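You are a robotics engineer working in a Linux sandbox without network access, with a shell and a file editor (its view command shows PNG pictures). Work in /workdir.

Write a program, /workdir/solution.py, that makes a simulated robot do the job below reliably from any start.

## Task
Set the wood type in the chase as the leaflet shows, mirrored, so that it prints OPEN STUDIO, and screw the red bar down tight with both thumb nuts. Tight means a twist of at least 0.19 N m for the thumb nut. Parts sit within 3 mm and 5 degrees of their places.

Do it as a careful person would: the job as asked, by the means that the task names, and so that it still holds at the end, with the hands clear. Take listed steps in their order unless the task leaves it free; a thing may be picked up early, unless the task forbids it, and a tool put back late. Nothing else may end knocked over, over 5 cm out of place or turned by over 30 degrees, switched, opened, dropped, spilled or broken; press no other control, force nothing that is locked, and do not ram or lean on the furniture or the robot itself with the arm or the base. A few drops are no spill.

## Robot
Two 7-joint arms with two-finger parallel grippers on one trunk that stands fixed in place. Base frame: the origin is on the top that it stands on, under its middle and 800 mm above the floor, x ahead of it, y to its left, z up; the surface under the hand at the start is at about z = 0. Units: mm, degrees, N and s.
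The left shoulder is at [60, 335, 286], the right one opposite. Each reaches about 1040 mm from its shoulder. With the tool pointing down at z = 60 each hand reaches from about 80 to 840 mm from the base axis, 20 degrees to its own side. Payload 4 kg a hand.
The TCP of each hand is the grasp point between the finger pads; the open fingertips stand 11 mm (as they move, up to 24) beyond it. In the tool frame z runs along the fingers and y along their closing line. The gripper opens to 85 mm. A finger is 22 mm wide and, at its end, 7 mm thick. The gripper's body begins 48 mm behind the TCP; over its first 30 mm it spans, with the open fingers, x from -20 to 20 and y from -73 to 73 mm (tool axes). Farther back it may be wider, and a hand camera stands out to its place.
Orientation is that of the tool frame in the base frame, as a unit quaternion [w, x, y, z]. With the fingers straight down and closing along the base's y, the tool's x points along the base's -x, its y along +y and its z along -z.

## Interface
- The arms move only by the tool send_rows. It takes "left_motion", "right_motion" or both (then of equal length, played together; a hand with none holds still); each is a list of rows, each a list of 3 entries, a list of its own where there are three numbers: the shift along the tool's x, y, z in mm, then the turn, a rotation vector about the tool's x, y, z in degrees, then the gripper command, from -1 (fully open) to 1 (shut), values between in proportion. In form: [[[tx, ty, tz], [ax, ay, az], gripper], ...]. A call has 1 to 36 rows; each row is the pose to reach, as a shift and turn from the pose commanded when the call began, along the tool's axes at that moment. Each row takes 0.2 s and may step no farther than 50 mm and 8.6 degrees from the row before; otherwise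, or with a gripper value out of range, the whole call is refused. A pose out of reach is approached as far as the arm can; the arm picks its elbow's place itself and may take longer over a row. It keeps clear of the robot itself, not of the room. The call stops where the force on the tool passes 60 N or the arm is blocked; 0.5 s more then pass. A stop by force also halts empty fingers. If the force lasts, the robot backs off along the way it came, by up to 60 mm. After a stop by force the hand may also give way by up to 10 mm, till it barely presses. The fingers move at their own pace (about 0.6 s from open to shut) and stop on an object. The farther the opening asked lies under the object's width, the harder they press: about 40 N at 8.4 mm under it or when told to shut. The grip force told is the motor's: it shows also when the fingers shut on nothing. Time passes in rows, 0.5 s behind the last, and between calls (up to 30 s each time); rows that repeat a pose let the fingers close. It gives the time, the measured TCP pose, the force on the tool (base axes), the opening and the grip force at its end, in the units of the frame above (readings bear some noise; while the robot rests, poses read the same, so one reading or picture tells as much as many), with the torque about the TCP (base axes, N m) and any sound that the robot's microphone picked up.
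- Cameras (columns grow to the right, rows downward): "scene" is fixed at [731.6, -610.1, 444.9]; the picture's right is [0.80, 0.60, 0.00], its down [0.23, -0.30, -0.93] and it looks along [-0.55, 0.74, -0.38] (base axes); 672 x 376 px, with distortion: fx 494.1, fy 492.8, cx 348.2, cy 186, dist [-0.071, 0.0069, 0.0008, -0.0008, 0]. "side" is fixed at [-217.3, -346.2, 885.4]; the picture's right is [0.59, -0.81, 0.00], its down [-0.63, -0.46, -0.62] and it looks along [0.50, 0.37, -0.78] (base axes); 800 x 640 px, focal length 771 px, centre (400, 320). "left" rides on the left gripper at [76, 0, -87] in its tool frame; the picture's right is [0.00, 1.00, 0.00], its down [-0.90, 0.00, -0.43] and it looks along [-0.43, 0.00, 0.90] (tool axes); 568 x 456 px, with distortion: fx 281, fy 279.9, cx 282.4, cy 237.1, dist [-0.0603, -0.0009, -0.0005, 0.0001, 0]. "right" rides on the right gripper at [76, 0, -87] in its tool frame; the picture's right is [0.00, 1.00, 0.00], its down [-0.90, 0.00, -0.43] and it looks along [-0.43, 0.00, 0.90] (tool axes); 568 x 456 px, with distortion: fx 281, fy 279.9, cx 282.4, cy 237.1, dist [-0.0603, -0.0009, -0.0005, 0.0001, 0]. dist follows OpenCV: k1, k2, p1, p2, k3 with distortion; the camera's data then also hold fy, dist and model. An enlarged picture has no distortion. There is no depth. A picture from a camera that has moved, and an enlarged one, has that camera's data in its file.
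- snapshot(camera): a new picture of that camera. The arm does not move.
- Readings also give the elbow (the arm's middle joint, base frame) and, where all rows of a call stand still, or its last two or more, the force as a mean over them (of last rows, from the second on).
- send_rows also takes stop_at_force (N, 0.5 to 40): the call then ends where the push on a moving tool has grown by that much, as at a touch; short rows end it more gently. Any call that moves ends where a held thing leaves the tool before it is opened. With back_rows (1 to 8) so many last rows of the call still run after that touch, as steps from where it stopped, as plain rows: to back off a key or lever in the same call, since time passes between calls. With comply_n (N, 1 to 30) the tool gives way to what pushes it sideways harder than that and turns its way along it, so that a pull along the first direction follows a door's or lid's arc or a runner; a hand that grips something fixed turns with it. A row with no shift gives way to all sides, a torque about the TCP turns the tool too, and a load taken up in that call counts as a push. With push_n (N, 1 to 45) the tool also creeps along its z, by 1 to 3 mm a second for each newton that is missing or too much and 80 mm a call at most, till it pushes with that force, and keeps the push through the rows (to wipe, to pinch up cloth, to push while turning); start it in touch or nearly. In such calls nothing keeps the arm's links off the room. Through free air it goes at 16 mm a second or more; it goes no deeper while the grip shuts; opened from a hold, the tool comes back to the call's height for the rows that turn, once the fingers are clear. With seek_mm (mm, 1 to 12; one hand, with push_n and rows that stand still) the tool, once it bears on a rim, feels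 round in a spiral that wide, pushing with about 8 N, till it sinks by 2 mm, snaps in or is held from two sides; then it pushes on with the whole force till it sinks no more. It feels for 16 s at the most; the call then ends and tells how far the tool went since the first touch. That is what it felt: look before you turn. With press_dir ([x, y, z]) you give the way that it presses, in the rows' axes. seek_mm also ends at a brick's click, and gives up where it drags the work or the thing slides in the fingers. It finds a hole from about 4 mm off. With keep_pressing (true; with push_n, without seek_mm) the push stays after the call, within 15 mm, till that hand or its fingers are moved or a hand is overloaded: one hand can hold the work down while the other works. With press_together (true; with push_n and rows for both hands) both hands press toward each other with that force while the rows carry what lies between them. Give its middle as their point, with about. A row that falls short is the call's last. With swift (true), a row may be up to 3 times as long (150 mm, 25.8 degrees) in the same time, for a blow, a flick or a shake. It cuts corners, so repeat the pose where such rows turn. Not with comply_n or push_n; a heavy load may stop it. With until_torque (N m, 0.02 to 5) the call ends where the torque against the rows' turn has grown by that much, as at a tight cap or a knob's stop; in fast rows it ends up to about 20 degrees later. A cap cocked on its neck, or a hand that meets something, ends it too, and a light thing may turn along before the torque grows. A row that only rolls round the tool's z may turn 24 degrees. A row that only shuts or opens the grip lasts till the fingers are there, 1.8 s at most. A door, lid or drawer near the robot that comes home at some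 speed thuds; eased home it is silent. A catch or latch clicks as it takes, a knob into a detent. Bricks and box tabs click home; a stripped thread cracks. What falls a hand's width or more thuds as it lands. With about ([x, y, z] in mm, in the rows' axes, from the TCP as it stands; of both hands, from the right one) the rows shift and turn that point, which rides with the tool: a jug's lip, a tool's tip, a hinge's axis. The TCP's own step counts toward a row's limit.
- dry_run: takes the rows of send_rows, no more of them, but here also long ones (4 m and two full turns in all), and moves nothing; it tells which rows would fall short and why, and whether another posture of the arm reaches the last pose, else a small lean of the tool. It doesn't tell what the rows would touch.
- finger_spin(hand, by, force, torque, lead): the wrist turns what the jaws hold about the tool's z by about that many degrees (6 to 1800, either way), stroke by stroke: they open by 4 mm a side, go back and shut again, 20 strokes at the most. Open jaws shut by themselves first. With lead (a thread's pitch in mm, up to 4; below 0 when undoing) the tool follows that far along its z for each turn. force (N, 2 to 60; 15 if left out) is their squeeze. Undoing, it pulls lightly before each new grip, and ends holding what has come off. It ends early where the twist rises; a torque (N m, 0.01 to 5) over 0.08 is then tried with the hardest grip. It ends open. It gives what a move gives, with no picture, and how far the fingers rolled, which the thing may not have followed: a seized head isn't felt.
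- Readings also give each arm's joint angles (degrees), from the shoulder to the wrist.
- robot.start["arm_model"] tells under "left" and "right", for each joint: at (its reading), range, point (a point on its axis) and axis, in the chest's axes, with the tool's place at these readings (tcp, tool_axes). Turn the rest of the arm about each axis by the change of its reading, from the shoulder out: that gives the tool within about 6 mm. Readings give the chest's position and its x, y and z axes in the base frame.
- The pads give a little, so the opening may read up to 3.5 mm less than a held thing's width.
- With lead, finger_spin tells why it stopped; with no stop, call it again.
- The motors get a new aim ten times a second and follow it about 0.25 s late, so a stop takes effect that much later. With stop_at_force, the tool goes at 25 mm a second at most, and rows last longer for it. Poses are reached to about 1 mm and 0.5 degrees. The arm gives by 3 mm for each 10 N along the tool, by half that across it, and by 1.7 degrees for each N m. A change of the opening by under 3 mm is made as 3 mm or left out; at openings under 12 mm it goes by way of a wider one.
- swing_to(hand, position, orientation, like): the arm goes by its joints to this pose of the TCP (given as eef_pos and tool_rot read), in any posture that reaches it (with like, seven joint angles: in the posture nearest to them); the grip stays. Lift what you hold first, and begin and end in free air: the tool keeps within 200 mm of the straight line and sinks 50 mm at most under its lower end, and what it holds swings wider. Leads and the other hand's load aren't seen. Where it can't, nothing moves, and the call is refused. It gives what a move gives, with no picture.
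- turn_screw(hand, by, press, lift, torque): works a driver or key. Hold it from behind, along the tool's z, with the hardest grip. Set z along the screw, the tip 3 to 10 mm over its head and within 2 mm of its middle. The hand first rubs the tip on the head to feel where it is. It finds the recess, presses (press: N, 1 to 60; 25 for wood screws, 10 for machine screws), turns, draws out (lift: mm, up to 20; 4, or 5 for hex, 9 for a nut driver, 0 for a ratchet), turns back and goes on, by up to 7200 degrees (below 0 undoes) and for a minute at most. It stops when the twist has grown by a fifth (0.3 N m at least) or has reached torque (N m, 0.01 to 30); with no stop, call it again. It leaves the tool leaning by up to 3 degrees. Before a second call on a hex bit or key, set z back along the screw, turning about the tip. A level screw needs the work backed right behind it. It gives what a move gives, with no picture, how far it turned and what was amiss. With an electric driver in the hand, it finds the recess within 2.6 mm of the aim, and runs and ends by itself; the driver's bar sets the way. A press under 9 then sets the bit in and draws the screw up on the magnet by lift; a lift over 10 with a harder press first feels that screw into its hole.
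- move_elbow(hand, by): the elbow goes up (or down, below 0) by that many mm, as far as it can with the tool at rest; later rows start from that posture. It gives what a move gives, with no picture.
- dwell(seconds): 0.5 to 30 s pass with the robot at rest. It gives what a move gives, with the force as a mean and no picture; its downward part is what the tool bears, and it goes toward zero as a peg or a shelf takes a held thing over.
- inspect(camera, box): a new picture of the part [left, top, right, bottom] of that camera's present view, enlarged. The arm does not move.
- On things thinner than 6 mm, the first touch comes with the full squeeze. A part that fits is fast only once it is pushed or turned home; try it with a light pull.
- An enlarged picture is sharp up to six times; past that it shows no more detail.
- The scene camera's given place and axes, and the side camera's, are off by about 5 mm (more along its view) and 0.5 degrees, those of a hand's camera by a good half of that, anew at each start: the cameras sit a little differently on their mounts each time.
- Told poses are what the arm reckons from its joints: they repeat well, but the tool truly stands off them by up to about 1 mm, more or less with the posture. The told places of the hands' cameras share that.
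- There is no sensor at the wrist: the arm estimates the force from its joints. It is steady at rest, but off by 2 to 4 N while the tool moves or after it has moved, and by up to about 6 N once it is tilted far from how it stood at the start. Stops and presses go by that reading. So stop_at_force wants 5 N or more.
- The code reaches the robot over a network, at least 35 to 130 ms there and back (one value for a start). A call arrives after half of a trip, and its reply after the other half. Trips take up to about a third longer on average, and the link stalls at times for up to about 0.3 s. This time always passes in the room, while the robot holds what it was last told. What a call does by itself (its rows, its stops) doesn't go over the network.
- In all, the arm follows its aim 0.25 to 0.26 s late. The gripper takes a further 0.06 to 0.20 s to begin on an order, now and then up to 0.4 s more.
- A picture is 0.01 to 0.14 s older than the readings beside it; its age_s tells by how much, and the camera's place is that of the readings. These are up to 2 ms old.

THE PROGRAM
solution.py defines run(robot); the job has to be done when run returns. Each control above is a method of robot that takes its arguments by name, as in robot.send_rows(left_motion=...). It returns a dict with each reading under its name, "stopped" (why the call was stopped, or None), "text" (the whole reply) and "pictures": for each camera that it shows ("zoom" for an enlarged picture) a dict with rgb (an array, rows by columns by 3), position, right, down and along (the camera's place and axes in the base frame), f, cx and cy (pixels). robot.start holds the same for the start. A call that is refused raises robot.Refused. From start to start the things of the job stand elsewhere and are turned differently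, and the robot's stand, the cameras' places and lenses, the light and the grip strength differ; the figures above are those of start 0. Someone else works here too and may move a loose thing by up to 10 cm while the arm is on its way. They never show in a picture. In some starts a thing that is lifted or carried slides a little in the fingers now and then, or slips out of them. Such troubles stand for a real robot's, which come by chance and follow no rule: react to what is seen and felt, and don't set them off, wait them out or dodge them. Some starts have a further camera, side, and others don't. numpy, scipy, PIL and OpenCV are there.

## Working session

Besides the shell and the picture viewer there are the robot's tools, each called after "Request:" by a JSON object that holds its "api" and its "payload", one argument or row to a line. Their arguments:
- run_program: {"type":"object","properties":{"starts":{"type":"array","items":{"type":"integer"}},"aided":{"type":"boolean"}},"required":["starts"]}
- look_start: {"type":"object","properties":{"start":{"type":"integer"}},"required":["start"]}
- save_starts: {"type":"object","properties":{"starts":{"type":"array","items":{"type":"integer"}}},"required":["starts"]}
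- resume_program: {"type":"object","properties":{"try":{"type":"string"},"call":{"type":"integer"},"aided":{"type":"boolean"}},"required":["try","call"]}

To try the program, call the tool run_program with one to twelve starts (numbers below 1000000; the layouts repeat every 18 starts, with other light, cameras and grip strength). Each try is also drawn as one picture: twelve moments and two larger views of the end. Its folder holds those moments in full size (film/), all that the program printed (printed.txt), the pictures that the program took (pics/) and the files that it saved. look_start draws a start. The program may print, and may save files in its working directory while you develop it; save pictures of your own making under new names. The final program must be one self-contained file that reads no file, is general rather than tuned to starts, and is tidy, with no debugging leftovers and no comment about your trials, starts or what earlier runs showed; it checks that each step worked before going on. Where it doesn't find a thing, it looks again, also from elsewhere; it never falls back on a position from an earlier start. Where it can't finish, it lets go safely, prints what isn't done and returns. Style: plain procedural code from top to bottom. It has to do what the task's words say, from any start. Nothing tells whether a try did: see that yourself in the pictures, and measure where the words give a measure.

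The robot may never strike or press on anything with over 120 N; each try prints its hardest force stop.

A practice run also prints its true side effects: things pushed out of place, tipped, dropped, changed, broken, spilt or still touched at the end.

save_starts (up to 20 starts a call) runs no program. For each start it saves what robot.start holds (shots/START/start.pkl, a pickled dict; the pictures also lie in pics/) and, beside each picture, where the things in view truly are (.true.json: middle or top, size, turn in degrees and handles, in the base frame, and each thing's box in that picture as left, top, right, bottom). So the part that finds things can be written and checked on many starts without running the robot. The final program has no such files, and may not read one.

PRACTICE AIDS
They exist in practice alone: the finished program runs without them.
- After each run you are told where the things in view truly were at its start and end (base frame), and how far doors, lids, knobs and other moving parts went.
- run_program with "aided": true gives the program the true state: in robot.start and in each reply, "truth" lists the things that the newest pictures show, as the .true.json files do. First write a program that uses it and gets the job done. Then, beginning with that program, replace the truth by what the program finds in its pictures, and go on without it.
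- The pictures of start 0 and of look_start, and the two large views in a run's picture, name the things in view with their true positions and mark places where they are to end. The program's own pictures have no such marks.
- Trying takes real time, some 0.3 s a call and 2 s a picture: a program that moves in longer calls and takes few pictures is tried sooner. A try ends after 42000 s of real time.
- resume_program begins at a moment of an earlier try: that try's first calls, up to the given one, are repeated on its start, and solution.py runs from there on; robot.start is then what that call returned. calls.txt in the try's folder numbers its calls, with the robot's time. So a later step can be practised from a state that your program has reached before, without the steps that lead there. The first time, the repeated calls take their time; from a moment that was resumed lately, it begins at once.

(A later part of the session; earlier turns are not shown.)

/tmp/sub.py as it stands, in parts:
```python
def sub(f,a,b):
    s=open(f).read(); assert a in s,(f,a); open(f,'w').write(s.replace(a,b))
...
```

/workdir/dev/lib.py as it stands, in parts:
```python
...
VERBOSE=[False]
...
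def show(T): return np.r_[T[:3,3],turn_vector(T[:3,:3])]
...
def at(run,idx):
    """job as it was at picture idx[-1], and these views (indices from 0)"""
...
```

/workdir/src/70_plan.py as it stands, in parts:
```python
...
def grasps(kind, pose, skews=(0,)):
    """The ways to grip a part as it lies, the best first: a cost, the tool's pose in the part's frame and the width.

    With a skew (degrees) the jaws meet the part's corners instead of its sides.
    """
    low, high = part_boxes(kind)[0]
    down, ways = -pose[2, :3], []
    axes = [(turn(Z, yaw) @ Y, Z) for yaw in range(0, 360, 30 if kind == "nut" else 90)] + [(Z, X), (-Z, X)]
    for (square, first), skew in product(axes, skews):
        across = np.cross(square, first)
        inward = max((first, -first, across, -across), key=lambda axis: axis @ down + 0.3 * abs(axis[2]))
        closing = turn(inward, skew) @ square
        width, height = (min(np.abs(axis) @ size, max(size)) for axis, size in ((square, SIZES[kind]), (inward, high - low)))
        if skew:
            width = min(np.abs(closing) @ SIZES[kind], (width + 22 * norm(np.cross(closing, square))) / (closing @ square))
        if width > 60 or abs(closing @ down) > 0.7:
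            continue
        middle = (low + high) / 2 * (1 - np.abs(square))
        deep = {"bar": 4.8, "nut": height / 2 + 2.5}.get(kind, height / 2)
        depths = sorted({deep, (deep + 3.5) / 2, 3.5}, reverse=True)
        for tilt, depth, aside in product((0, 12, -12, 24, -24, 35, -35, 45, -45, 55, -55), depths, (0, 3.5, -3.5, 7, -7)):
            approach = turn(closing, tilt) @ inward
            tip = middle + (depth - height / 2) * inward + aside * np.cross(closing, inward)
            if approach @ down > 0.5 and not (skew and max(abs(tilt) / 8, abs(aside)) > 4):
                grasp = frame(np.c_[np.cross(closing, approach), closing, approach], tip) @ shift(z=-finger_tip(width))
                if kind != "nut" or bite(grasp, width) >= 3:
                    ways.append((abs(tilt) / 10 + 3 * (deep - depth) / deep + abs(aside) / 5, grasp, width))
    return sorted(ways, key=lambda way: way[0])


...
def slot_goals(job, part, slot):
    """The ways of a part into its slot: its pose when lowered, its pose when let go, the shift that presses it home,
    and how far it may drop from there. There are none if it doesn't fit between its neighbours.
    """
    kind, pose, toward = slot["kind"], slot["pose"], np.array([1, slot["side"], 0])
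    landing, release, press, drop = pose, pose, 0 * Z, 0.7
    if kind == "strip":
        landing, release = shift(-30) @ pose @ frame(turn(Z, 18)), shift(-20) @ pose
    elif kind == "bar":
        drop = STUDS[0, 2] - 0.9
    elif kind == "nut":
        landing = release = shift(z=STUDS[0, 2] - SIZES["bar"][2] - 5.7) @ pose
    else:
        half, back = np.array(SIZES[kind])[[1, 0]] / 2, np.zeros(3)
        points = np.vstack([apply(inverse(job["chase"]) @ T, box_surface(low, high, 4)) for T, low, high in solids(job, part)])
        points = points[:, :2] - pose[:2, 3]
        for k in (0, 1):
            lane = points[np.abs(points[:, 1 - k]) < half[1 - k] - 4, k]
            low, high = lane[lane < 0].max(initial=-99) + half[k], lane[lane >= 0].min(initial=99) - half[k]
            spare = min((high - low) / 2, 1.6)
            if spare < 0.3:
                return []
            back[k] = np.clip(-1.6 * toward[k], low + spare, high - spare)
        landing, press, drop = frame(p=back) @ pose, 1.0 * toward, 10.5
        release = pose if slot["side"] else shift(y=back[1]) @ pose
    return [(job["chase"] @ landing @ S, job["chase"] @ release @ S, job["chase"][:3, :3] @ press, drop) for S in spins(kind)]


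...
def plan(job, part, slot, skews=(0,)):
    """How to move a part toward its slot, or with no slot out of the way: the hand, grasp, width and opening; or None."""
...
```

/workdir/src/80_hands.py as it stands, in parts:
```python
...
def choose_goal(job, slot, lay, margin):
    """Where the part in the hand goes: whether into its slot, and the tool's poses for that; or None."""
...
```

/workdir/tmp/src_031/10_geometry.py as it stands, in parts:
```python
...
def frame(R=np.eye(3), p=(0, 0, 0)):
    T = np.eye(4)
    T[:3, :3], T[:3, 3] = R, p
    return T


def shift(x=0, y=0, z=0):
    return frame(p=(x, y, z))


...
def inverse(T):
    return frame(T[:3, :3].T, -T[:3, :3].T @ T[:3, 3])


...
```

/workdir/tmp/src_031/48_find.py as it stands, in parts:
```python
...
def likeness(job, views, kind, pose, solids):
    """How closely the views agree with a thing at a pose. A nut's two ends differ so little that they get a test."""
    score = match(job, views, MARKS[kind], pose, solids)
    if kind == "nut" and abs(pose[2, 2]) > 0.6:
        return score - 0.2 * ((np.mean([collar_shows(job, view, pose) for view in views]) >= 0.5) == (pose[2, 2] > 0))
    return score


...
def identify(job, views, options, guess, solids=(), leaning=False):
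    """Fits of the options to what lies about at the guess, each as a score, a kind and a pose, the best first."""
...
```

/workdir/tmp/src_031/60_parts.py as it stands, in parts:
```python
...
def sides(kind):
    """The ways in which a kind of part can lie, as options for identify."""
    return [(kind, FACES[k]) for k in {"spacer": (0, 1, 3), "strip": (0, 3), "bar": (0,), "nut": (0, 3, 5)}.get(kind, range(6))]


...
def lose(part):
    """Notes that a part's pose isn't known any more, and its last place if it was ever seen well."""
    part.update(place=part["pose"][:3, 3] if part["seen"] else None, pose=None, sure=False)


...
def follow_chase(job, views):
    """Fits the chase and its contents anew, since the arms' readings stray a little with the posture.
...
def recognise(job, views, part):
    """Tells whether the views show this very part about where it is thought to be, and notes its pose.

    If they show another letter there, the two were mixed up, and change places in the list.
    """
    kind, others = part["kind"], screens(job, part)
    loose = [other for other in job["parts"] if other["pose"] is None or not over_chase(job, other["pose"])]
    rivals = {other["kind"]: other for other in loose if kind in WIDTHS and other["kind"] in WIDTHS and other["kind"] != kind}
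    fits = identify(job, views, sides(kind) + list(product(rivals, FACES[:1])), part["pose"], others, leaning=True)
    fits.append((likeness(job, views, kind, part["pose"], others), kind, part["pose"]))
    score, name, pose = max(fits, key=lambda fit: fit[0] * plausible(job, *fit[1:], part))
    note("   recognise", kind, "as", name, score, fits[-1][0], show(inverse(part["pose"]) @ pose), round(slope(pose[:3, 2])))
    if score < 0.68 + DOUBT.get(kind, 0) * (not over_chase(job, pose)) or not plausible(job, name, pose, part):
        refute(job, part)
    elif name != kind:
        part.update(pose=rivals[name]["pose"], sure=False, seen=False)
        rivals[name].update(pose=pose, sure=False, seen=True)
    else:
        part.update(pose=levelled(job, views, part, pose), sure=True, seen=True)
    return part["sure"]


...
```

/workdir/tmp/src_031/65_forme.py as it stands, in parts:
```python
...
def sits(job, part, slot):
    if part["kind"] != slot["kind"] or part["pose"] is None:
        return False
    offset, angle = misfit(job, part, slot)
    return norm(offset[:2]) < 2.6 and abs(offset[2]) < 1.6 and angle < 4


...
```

View /workdir/tmp/v.png

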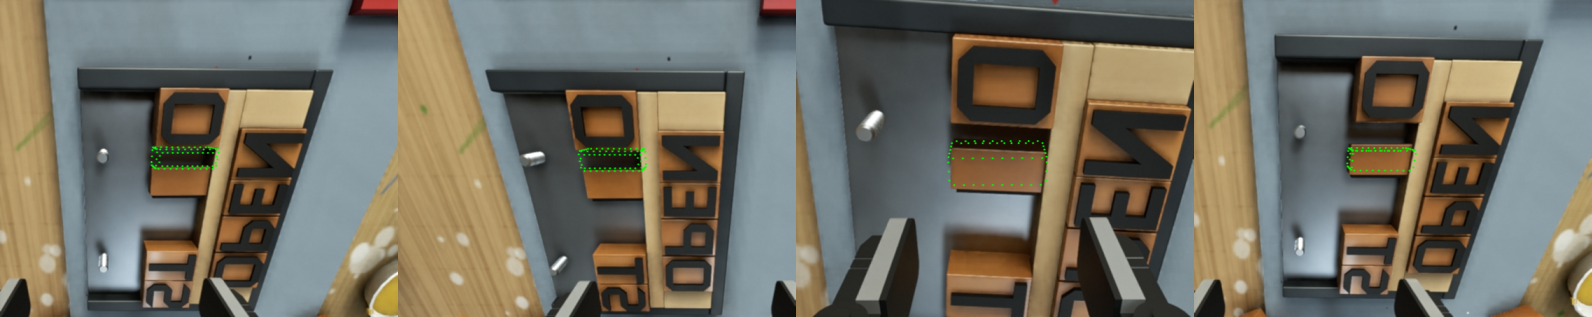

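```bash
cd /workdir && for r in runs/0{29,30,31}_start*; do awk '/spin the twist/{f=1} f&&/misfit/{gsub(/[\[\]]/," "); printf "%s ", $(NF-1); f=0}' $r/log.txt; done; echo; python3 - <<'EOF'
exec(open('dev/sub.py').read())
sub('src/70_plan.py','''deep = {"bar": 4.8, "nut"''','''deep = {"bar": 4.8, "I": 6.5, "nut"''')
sub('src/70_plan.py','''landing, press, drop = frame(p=back) @ pose, 1.0 * toward, 10.5''','''landing, press, drop = frame(p=back) @ pose, toward * (1, kind != "I", 0), 10.5''')
sub('src/60_parts.py','''    fits.append((likeness(job, views, kind, part["pose"], others), kind, part["pose"]))
''','''    if fits and fits[0][0] < 0.8:
        fits += identify(job, views, sides(kind), fits[0][2], others, leaning=True)
    fits.append((likeness(job, views, kind, part["pose"], others), kind, part["pose"]))
''')
sub('src/65_forme.py','''abs(offset[2]) < 1.6 and angle < 4''','''abs(offset[2]) < (2.2 if part["kind"] == "nut" else 1.6) and angle < 4''')
EOF
cat > dev/t_t.py <<'EOF'
exec(open('/workdir/dev/lib.py').read())
VERBOSE[0]=True
job,views=at('/workdir/runs/031_start86',[148,149]); part=[p for p in job['parts'] if p['kind']=='I'][0]
follow_chase(job,views); recognise(job,views,part)
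job,views=at('/workdir/runs/031_start86',[145,146]); part=[p for p in job['parts'] if p['kind']=='I'][0]; slot=job['slots'][10]; print(slot['kind'])
hand,grasp,w,o=plan(job,part,slot); job['held']=dict(hand=hand,part=part,kind='I',pose=inverse(grasp),width=w); lay=part['pose']; lose(part)
f,a,b=choose_goal(job,slot,lay,1); print(show(grasp),show(inverse(job['chase']@slot['pose'])@b@inverse(grasp)))
job,_=at('/workdir/runs/031_start72',[150]); part=[p for p in job['parts'] if p['kind']=='I'][0]; slot=job['slots'][10]
for k in range(4):
    t=time.time(); part['faced']=[part['pose'][:3,2],*part['faced'][:2]]; hand,grasp,w,o=plan(job,part,slot)
    job['held']=dict(hand=hand,part=part,kind='I',pose=inverse(grasp),width=w); lay=part['pose']; lose(part)
    T=lay@grasp; q=Rotation.from_matrix(T[:3,:3]).as_quat(); job['reading'].update({hand+'_eef_pos':T[:3,3],hand+'_tool_rot':[q[3],*q[:3]]})
    f,a,b=choose_goal(job,slot,lay,1); part['pose']=shift(z=-.7)@b@inverse(grasp); job['held']=None; print(f,part['pose'][:3,3],part['pose'][:3,2],round(time.time()-t))
    if f: break
EOF
python3 dev/t_t.py
```

```text
0.06 0.44 0.57 0.34 0.56 0.14 0.07 0.93 0.21 -0.53 0.71 0.81 0.31 -0.03 0.76 1.06 1.41 0.67 0.01 -0.27 0.35 0.53 0.49 0.61 1.21 1.14 0.25 0.46 1.18 0.63 1.38 0.24 
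   chase [ 0.56  0.36  0.1  -0.21]
   recognise I as I 0.84 0.58 [ -18.29    1.36   -2.15  127.44    0.73 -126.29] 90
I
   plan I final 0.69 15
[ -3.5    0.    24.43 180.    -0.     0.  ] [  0.    1.    7.7   0.    0.  180. ]
   plan I staged 5.59 1
False [430.  140.   11.5] [ 0. -0.  1.] 14
   plan I final 0.7 2
True [248.36 145.29  30.5 ] [0. 0. 1.] 1
```

```bash
cd /workdir && wc -l src/*.py dev/debug.py && cat build.sh
```

```text
   55 src/00_head.py
   63 src/10_geometry.py
   84 src/20_arm.py
  173 src/25_space.py
  110 src/30_models.py
  110 src/40_vision.py
   72 src/45_search.py
  129 src/48_find.py
  138 src/50_survey.py
   37 src/55_room.py
  269 src/60_parts.py
   57 src/65_forme.py
  173 src/70_plan.py
  302 src/80_hands.py
  147 src/90_run.py
   29 dev/debug.py
 1948 total
#!/bin/bash
# build.sh [extra dev files]: solution.py = src/*.py + dev/debug.py + extras
cd /workdir; cat src/*.py dev/debug.py "$@" > solution.py; python3 -m py_compile solution.py && wc -l solution.py
```

```bash
cd /workdir && cat src/00_head.py src/10_geometry.py src/20_arm.py src/25_space.py
```

```text
"""Sets OPEN STUDIO in wood type, mirrored, in the chase and screws the red bar down. Units: mm, degrees, N."""
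from itertools import product

import cv2
import numpy as np
from numpy.linalg import norm
from scipy.optimize import least_squares
from scipy.spatial import KDTree
from scipy.spatial.transform import Rotation

X, Y, Z = np.eye(3)

# The robot.
HANDS = ("right", "left")
SIDE = {"right": -1, "left": 1}
DOWN = np.diag([-1.0, 1.0, -1.0])
JOINT_LIMITS = np.array([160, 110, 75, 144, 130, 112, 165])
MAST = (((0, 0, 0), (0, 0, 50), 54), ((-100, -24, 92), (68, 24, 92), 16), ((-10, 0, 100), (-10, 0, 900), 35))
OPEN, SHUT = 85, 0
HOVER, LIFT = 55, 45

# The things. A part's frame is at its middle, with y toward a letter's top. The chase's frame is at the middle of its
# floor, with x toward the head wall.
WIDTHS = {"O": 34, "P": 30, "E": 26, "N": 33, "S": 29, "T": 28, "U": 31, "D": 32, "I": 13}
SIZES = {letter: (width, 42, 23) for letter, width in WIDTHS.items()}
SIZES.update(spacer=(22, 42, 16), strip=(169, 13, 16), bar=(169, 46, 9), nut=(26, 26, 13), chase=(161, 194, 12))
FACED = [*WIDTHS, "nut"]
RELIEF, COLLAR, WALL, BOARD, FLOOR, HEAD, INNER = 3, 3, 12, 9, 12, 68.5, 85
LEAFLET_LEAN = 0.577
STUDS = np.array([(-64.6, -44, 21.7), (-64.6, 44, 21.7)])
BOARD_BOX = np.array([(-100, -310, -FLOOR), (160, 310, BOARD - FLOOR)])
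CHASE_BOXES = np.array([((HEAD, -97, -3), (80.5, 97, WALL)), ((-80.5, -97, -3), (HEAD, -INNER, WALL)),
                        ((-80.5, INNER, -3), (HEAD, 97, WALL))] + [(top - (4, 4, top[2]), top + (4, 4, 0)) for top in STUDS])

# The forme: its lines from the robot's right to its left, the twist that the nuts get (N m) and their thread's pitch.
LINES = (["spacer", *"OPEN", "spacer"], [*"STUDIO"])
TIGHT, PITCH = 0.28, 1.25

# How the stations of a survey are shifted, to look again from elsewhere.
OFFSETS = ((0, 0), (30, -50), (-40, 40))

# A picture is read into maps: eight for the directions of edges, then one for each colour.
INK, WOOD, PALE, BRASS, RED, SHOULDER = range(8, 14)

# The strip is so plain that other things pass for it, unless it has to match better by this much.
DOUBT = {"strip": 0.08}

# How firmly a fit holds a pose's shifts and turns.
FREE = (0.05,) * 6
FLAT = (0.05, 0.05, 0.05, 100, 100, 0.05)
LEVEL = (0.05, 0.05, 100, 100, 100, 0.05)

# The turns that bring each side of a box up, its face first.
FACES = [Rotation.from_euler("xy", angles, degrees=True).as_matrix()
         for angles in ((0, 0), (0, 90), (0, -90), (90, 0), (-90, 0), (180, 0))]
# ---------------------------------------------------------------- geometry

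def turn(axis, degrees):
    return cv2.Rodrigues(np.radians(degrees) * np.asarray(axis, float))[0]


def turn_vector(R):
    return Rotation.from_matrix(R).as_rotvec(degrees=True)


def frame(R=np.eye(3), p=(0, 0, 0)):
    T = np.eye(4)
    T[:3, :3], T[:3, 3] = R, p
    return T


def shift(x=0, y=0, z=0):
    return frame(p=(x, y, z))


def twist(x):
    """The pose of a shift (mm) and a rotation vector (degrees)."""
    return frame(turn(x[3:6], 1), x[:3])


def inverse(T):
    return frame(T[:3, :3].T, -T[:3, :3].T @ T[:3, 3])


def apply(T, points):
    return np.asarray(points, float) @ T[:3, :3].T + T[:3, 3]


def apart(A, B):
    """The distance (mm) and the angle (degrees) between two poses."""
    return norm(A[:3, 3] - B[:3, 3]), norm(turn_vector(A[:3, :3].T @ B[:3, :3]))


def heading(T):
    return np.degrees(np.arctan2(T[1, 0] - T[0, 1], T[0, 0] + T[1, 1]))


def slope(direction):
    """The angle of a unit vector from straight up."""
    return np.degrees(np.arccos(np.clip(direction[2], -1, 1)))


def corners(low, high):
    return np.array(list(product(*zip(low, high))), float)


def box_distance(points, low, high):
    """The signed distance of points from a box."""
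    out = np.maximum(low - points, points - high)
    return norm(np.maximum(out, 0), axis=-1) + np.minimum(out.max(-1), 0)


def box_surface(low, high, step):
    axes = [np.linspace(a, b, int((b - a) / step) + 2) for a, b in zip(low, high)]
    grid = np.stack(np.meshgrid(*axes), -1).reshape(-1, 3)
    return grid[((grid == low) | (grid == high)).any(1)]


# ---------------------------------------------------------------- arm model

def chain(job, hand, angles):
    """The tool's pose and each joint's place and axis at these joint angles."""
    model = job["robot"].start["arm_model"][hand]
    T = frame(np.array(job["reading"]["chest axes"]).T, job["reading"]["chest position"])
    places, axes = [], []
    for angle, at, point, axis in zip(angles, model["at"], model["point"], model["axis"]):
        places.append(T[:3, :3] @ point + T[:3, 3])
        axes.append(T[:3, :3] @ axis)
        R = turn(axis, angle - at)
        T = T @ frame(R, point - R @ point)
    return T @ frame(np.array(model["tool_axes"]).T, model["tcp"]), np.array(places), np.array(axes)


def track(job, hand, angles, goal, rounds=3):
    """The joint angles that reach a near pose with the least motion, as the arm's controller does; or None."""
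    angles = np.array(angles, float)
    for _ in range(rounds):
        T, places, axes = chain(job, hand, angles)
        error = np.r_[(goal[:3, 3] - T[:3, 3]) / 300, cv2.Rodrigues(goal[:3, :3] @ T[:3, :3].T)[0][:, 0]]
        J = np.r_[np.cross(axes, T[:3, 3] - places).T / 300, axes.T]
        angles += np.degrees(J.T @ np.linalg.solve(J @ J.T + 1e-4 * np.eye(6), error))
    return angles if norm(error) < 0.03 else None


def comfortable(angles, spare=0):
    """Whether the elbow is up and all joints are clear of their ends."""
    return (angles is not None and (np.abs(angles) <= JOINT_LIMITS - spare * np.array([1, 0, 1, 0.1, 1, 0.5, 1])).all()
            and angles[1] > -12 and angles[3] > 14 + spare / 2)


def posture(job, hand, goal):
    """The joint angles that reach a pose with the elbow on top, or None."""
    upright, places, axes = chain(job, hand, np.zeros(7))
    upper, fore, wrist = np.diff([places[1, 2], places[3, 2], places[5, 2], upright[2, 3]])
    reach = apply(goal, (0, 0, -wrist)) - places[1]
    span = norm(reach)
    if not upper - fore < span < upper + fore:
        return None
    azimuth = np.degrees(np.arctan2(reach[1], reach[0]))
    lean = slope(reach / span) - np.degrees(np.arccos((upper ** 2 + span ** 2 - fore ** 2) / (2 * upper * span)))
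    bend = np.degrees(np.arccos((span ** 2 - upper ** 2 - fore ** 2) / (2 * upper * fore)))
    rest = (turn(Z, azimuth) @ turn(Y, lean + bend)).T @ goal[:3, :3] @ upright[:3, :3].T
    swivel = (np.degrees(np.arctan2(rest[1, 2], rest[0, 2])) + 90) % 180 - 90
    rest = turn(Z, -swivel) @ rest
    angles = np.array([azimuth, lean, 0, bend, swivel, np.degrees(np.arctan2(rest[0, 2], rest[2, 2])),
                       np.degrees(np.arctan2(rest[1, 0], rest[1, 1]))])
    angles[::2] *= np.sign(axes[::2, 2])
    angles = track(job, hand, angles, goal, 4)
    return angles if comfortable(angles, 12) else None


def tool_pose(job, hand):
    w, x, y, z = job["reading"][hand + "_tool_rot"]
    return frame(Rotation.from_quat([x, y, z, w]).as_matrix(), job["reading"][hand + "_eef_pos"])


def joint_angles(job, hand):
    return np.array(job["reading"][hand + "_joint angles"])


def finger_gap(job, hand):
    return job["reading"][hand + "_finger_gap"]


def finger_tip(opening):
    """How far the fingertips stand beyond the TCP: they swing on links 57.5 mm long."""
    return np.sqrt(57.5 ** 2 - (opening / 2 - 5.7) ** 2) - 33


def hand_boxes(opening):
    """The hand as boxes (low and high corner) in the tool frame. The two pads come first."""
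    tip, y = finger_tip(opening), opening / 2
    finger = [((-11, y, tip - 38), (11, y + 7.5, tip)), ((-7.5, y, tip - 38), (7.5, y + 13.5, tip - 6)),
              ((-14, y - 4, tip - 60), (14, y + 31, tip - 38))]
    boxes = []
    for low, high in finger:
        boxes += [(low, high), ((low[0], -high[1], low[2]), (high[0], -low[1], high[2]))]
    boxes += [((-20, -62 - y / 4, -96), (20, 62 + y / 4, -46)), ((-47, -42, -150), (38, 42, -82)),
              ((38, -24, -125), (98, 24, -82)), ((35, -46, -170), (79, 46, -136)), ((-44, -44, -350), (44, 44, -150))]
    return np.array(boxes, float)




# ---------------------------------------------------------------- free space

def part_boxes(kind):
    half = np.array(SIZES[kind]) / 2
    if kind in WIDTHS:
        return [(-half, half - RELIEF * Z), ((2.3, 2.3, 0) - half, half - (2.3, 2.3, 0))]
    return [(-half, half)]


def solids(job, but=None):
    """The chase and the parts whose places are known, each as a pose and a box's corners."""
    return [(job["chase"], *box) for box in CHASE_BOXES if job["chase"] is not None] + [
        (part["pose"], *box) for part in job["parts"] if part is not but and part["pose"] is not None
        for box in part_boxes(part["kind"])]


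def ground(job, points):
    """The height of the table, the board or the chase's floor under points."""
    if job["chase"] is None:
        return np.full(len(points), FLOOR)
    on_board = box_distance(apply(inverse(job["board"]), points)[:, :2], *BOARD_BOX[:, :2]) < 0
    in_chase = (np.abs(apply(inverse(job["chase"]), points)[:, :2]) < np.array(SIZES["chase"][:2]) / 2).all(1)
    return np.where(in_chase, FLOOR, BOARD * on_board)


def obstacles(job, hand, but=None):
    """What a hand must keep clear of, as balls (middle and radius): the things, the room and the parked robot."""
    groups = [(apply(T, box_surface(low, high, 4)), 0) for T, low, high in solids(job, but)]
    groups += [(job["room"], 4), (job["leaflet"], 2)]
    if job["chase"] is not None:
        rim = box_surface(*BOARD_BOX, 4)
        groups.append((apply(job["board"], rim[box_distance(rim[:, :2], *BOARD_BOX[:, :2]) > -1]), 0))
    groups += [(box_surface(low, high, 10), radius) for low, high, radius in MAST]
    for arm in HANDS:
        tool, places, _ = chain(job, arm, posture(job, arm, parking(arm)))
        groups.append((np.linspace(places[1] * (1, 1, 0), places[1], 16), 60))
        if arm != hand:
            joints = [places[1], places[3], places[5], tool[:3, 3]]
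            groups += [(np.linspace(a, b, 20), radius) for a, b, radius in zip(joints, joints[1:], (72, 65, 110))]
    return np.vstack([np.c_[points, np.full(len(points), radius)] for points, radius in groups])


def clearance(job, balls, tool, boxes):
    """How far boxes in the tool's frame stay from the balls and the ground, up to 30 mm."""
    local = apply(inverse(tool), balls[:, :3])
    points = apply(tool, np.vstack([corners(*box) for box in boxes]))
    gap = min((points[:, 2] - ground(job, points)).min(), 30)
    near = box_distance(local, boxes[:, 0].min(0), boxes[:, 1].max(0)) - balls[:, 3] < gap
    local, radii = local[near], balls[near, 3]
    return min((box_distance(local, *box) - radii).min(initial=gap) for box in boxes)


def load_boxes(job, hand):
    """The hand as it is, with what it holds."""
    boxes = hand_boxes(finger_gap(job, hand))
    if job["held"] is None or job["held"]["hand"] != hand:
        return boxes
    half = np.array(SIZES[job["held"]["kind"]]) / 2
    points = apply(job["held"]["pose"], corners(-half, half))
    return np.vstack([boxes, [(points.min(0), points.max(0))]])


# ---------------------------------------------------------------- moving

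def line(start, goal, step=45, long_way=False):
    """Poses at even steps from one pose to another. The long way, the tool rolls round the other side."""
    change = start[:3, :3].T @ goal[:3, :3]
    roll = heading(change)
    lean = turn_vector(change @ turn(Z, -roll))
    roll -= long_way * np.copysign(360, roll)
    count = int(max(norm(goal[:3, 3] - start[:3, 3]) / step, (abs(roll) + norm(lean)) / 8.3)) + 1
    return [frame(start[:3, :3] @ turn(lean, k) @ turn(Z, roll * k), (1 - k) * start[:3, 3] + k * goal[:3, 3])
            for k in np.arange(1, count + 1) / count]


def send(job, hand, poses, opening=None, **options):
    """Moves the tool through poses, with a new opening if one is given. Tells whether nothing stopped it."""
    if opening is not None:
        job["opening"][hand] = opening
    grip = float(np.clip(1 - job["opening"][hand] / 42.5, -1, 1))
    for first in range(0, len(poses), 36):
        steps = inverse(tool_pose(job, hand)) @ np.array(poses[first:first + 36])
        rows = [[T[:3, 3].tolist(), turn_vector(T[:3, :3]).tolist(), grip] for T in steps]
        job["reading"] = job["robot"].send_rows(**{hand + "_motion": rows}, **options)
        if job["reading"]["stopped"]:
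            return False
    return True


def straight(job, hand, goal, step=25, opening=None, **options):
    return send(job, hand, line(tool_pose(job, hand), goal, step) + [goal], opening, **options)


def set_fingers(job, hand, opening):
    send(job, hand, [tool_pose(job, hand)] * 2, opening)


def settle(job, hand, goal):
    """Takes out what is left of a move's error. For free air only."""
    for _ in range(4):
        distance, angle = apart(tool_pose(job, hand), goal)
        if distance < 0.25 and angle < 0.15:
            break
        straight(job, hand, goal)


def route(job, hand, goal):
    """Poses that lead to a goal clear of everything and within the joints' ranges, or None."""
    start, balls, boxes = tool_pose(job, hand), obstacles(job, hand), load_boxes(job, hand)
    needed = min(12, clearance(job, balls, start, boxes) - 1, clearance(job, balls, goal, boxes) - 1)
    ways = [[]]
    for height, hub in product((0, 200, 300), (None, (380, 0), (400, 250 * SIDE[hand]), (400, -150 * SIDE[hand]))):
        up, over = (shift(z=max(height - T[2, 3], 0)) @ T for T in (start, goal))
        middle = [frame(turn(Z, heading(T @ frame(DOWN))) @ DOWN, (*hub, max(height, 130))) for T in (up, over)] if hub else []
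        ways.append([up, *middle, over])
    for way, long_way in product(ways, (False, True)):
        stops = [start, *way, goal]
        poses = [T for k, (a, b) in enumerate(zip(stops, stops[1:])) if max(apart(a, b)) > 0.01
                 for T in line(a, b, 35, long_way and k == len(way) // 2)]
        angles = joint_angles(job, hand)
        for k, T in enumerate(poses):
            before, angles = angles, track(job, hand, angles, T)
            if (not comfortable(angles, min(4 * k - 12, 0)) or np.abs(angles - before).max() > 25
                    or clearance(job, balls, T, boxes) < needed):
                break
        else:
            return poses
    return None


def swing(job, hand, goal):
    """Goes to a high pose by the joints, ending with the elbow on top."""
    x, y, z, w = Rotation.from_matrix(goal[:3, :3]).as_quat()
    job["reading"] = job["robot"].swing_to(hand=hand, position=goal[:3, 3].tolist(), orientation=[w, x, y, z],
                                           like=posture(job, hand, goal).tolist())


def go(job, hand, goal, opening=None):
    """Travels to a pose in free air. Tells whether the tool got there."""
    if abs(joint_angles(job, hand)[2]) > 30 and joint_angles(job, hand)[1] > 15:
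        job["reading"] = job["robot"].move_elbow(hand=hand, by=300)
    poses = route(job, hand, goal)
    if poses is None or not send(job, hand, poses + [goal] * 2, opening):
        return False
    distance, angle = apart(tool_pose(job, hand), goal)
    return distance < 4 and angle < 3


def side_pose(hand, x, y, z=350):
    """The tool pointing down, on the hand's own side for y above zero, with its camera looking outward."""
    return frame(turn(Z, 90 * SIDE[hand]) @ DOWN, (x, y * SIDE[hand], z))


def parking(hand):
    return side_pose(hand, 420, 570, 300)


def park(job, hand):
    """Takes a hand up and out to its own side, and leaves its arm with the elbow on top."""
    home = parking(hand)
    if apart(tool_pose(job, hand), home)[0] > 10 and not go(job, hand, home):
        straight(job, hand, shift(z=max(home[2, 3] - tool_pose(job, hand)[2, 3], 0)) @ tool_pose(job, hand), 45)
    if apart(tool_pose(job, hand), home)[0] > 10 or not comfortable(joint_angles(job, hand), 35):
        swing(job, hand, home)


def use(job, hand):
    """Gets ready to work with a hand: parks the other, and this one too if its arm is badly bent."""
    park(job, HANDS[hand == HANDS[0]])
    if not comfortable(joint_angles(job, hand)):
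        park(job, hand)
```

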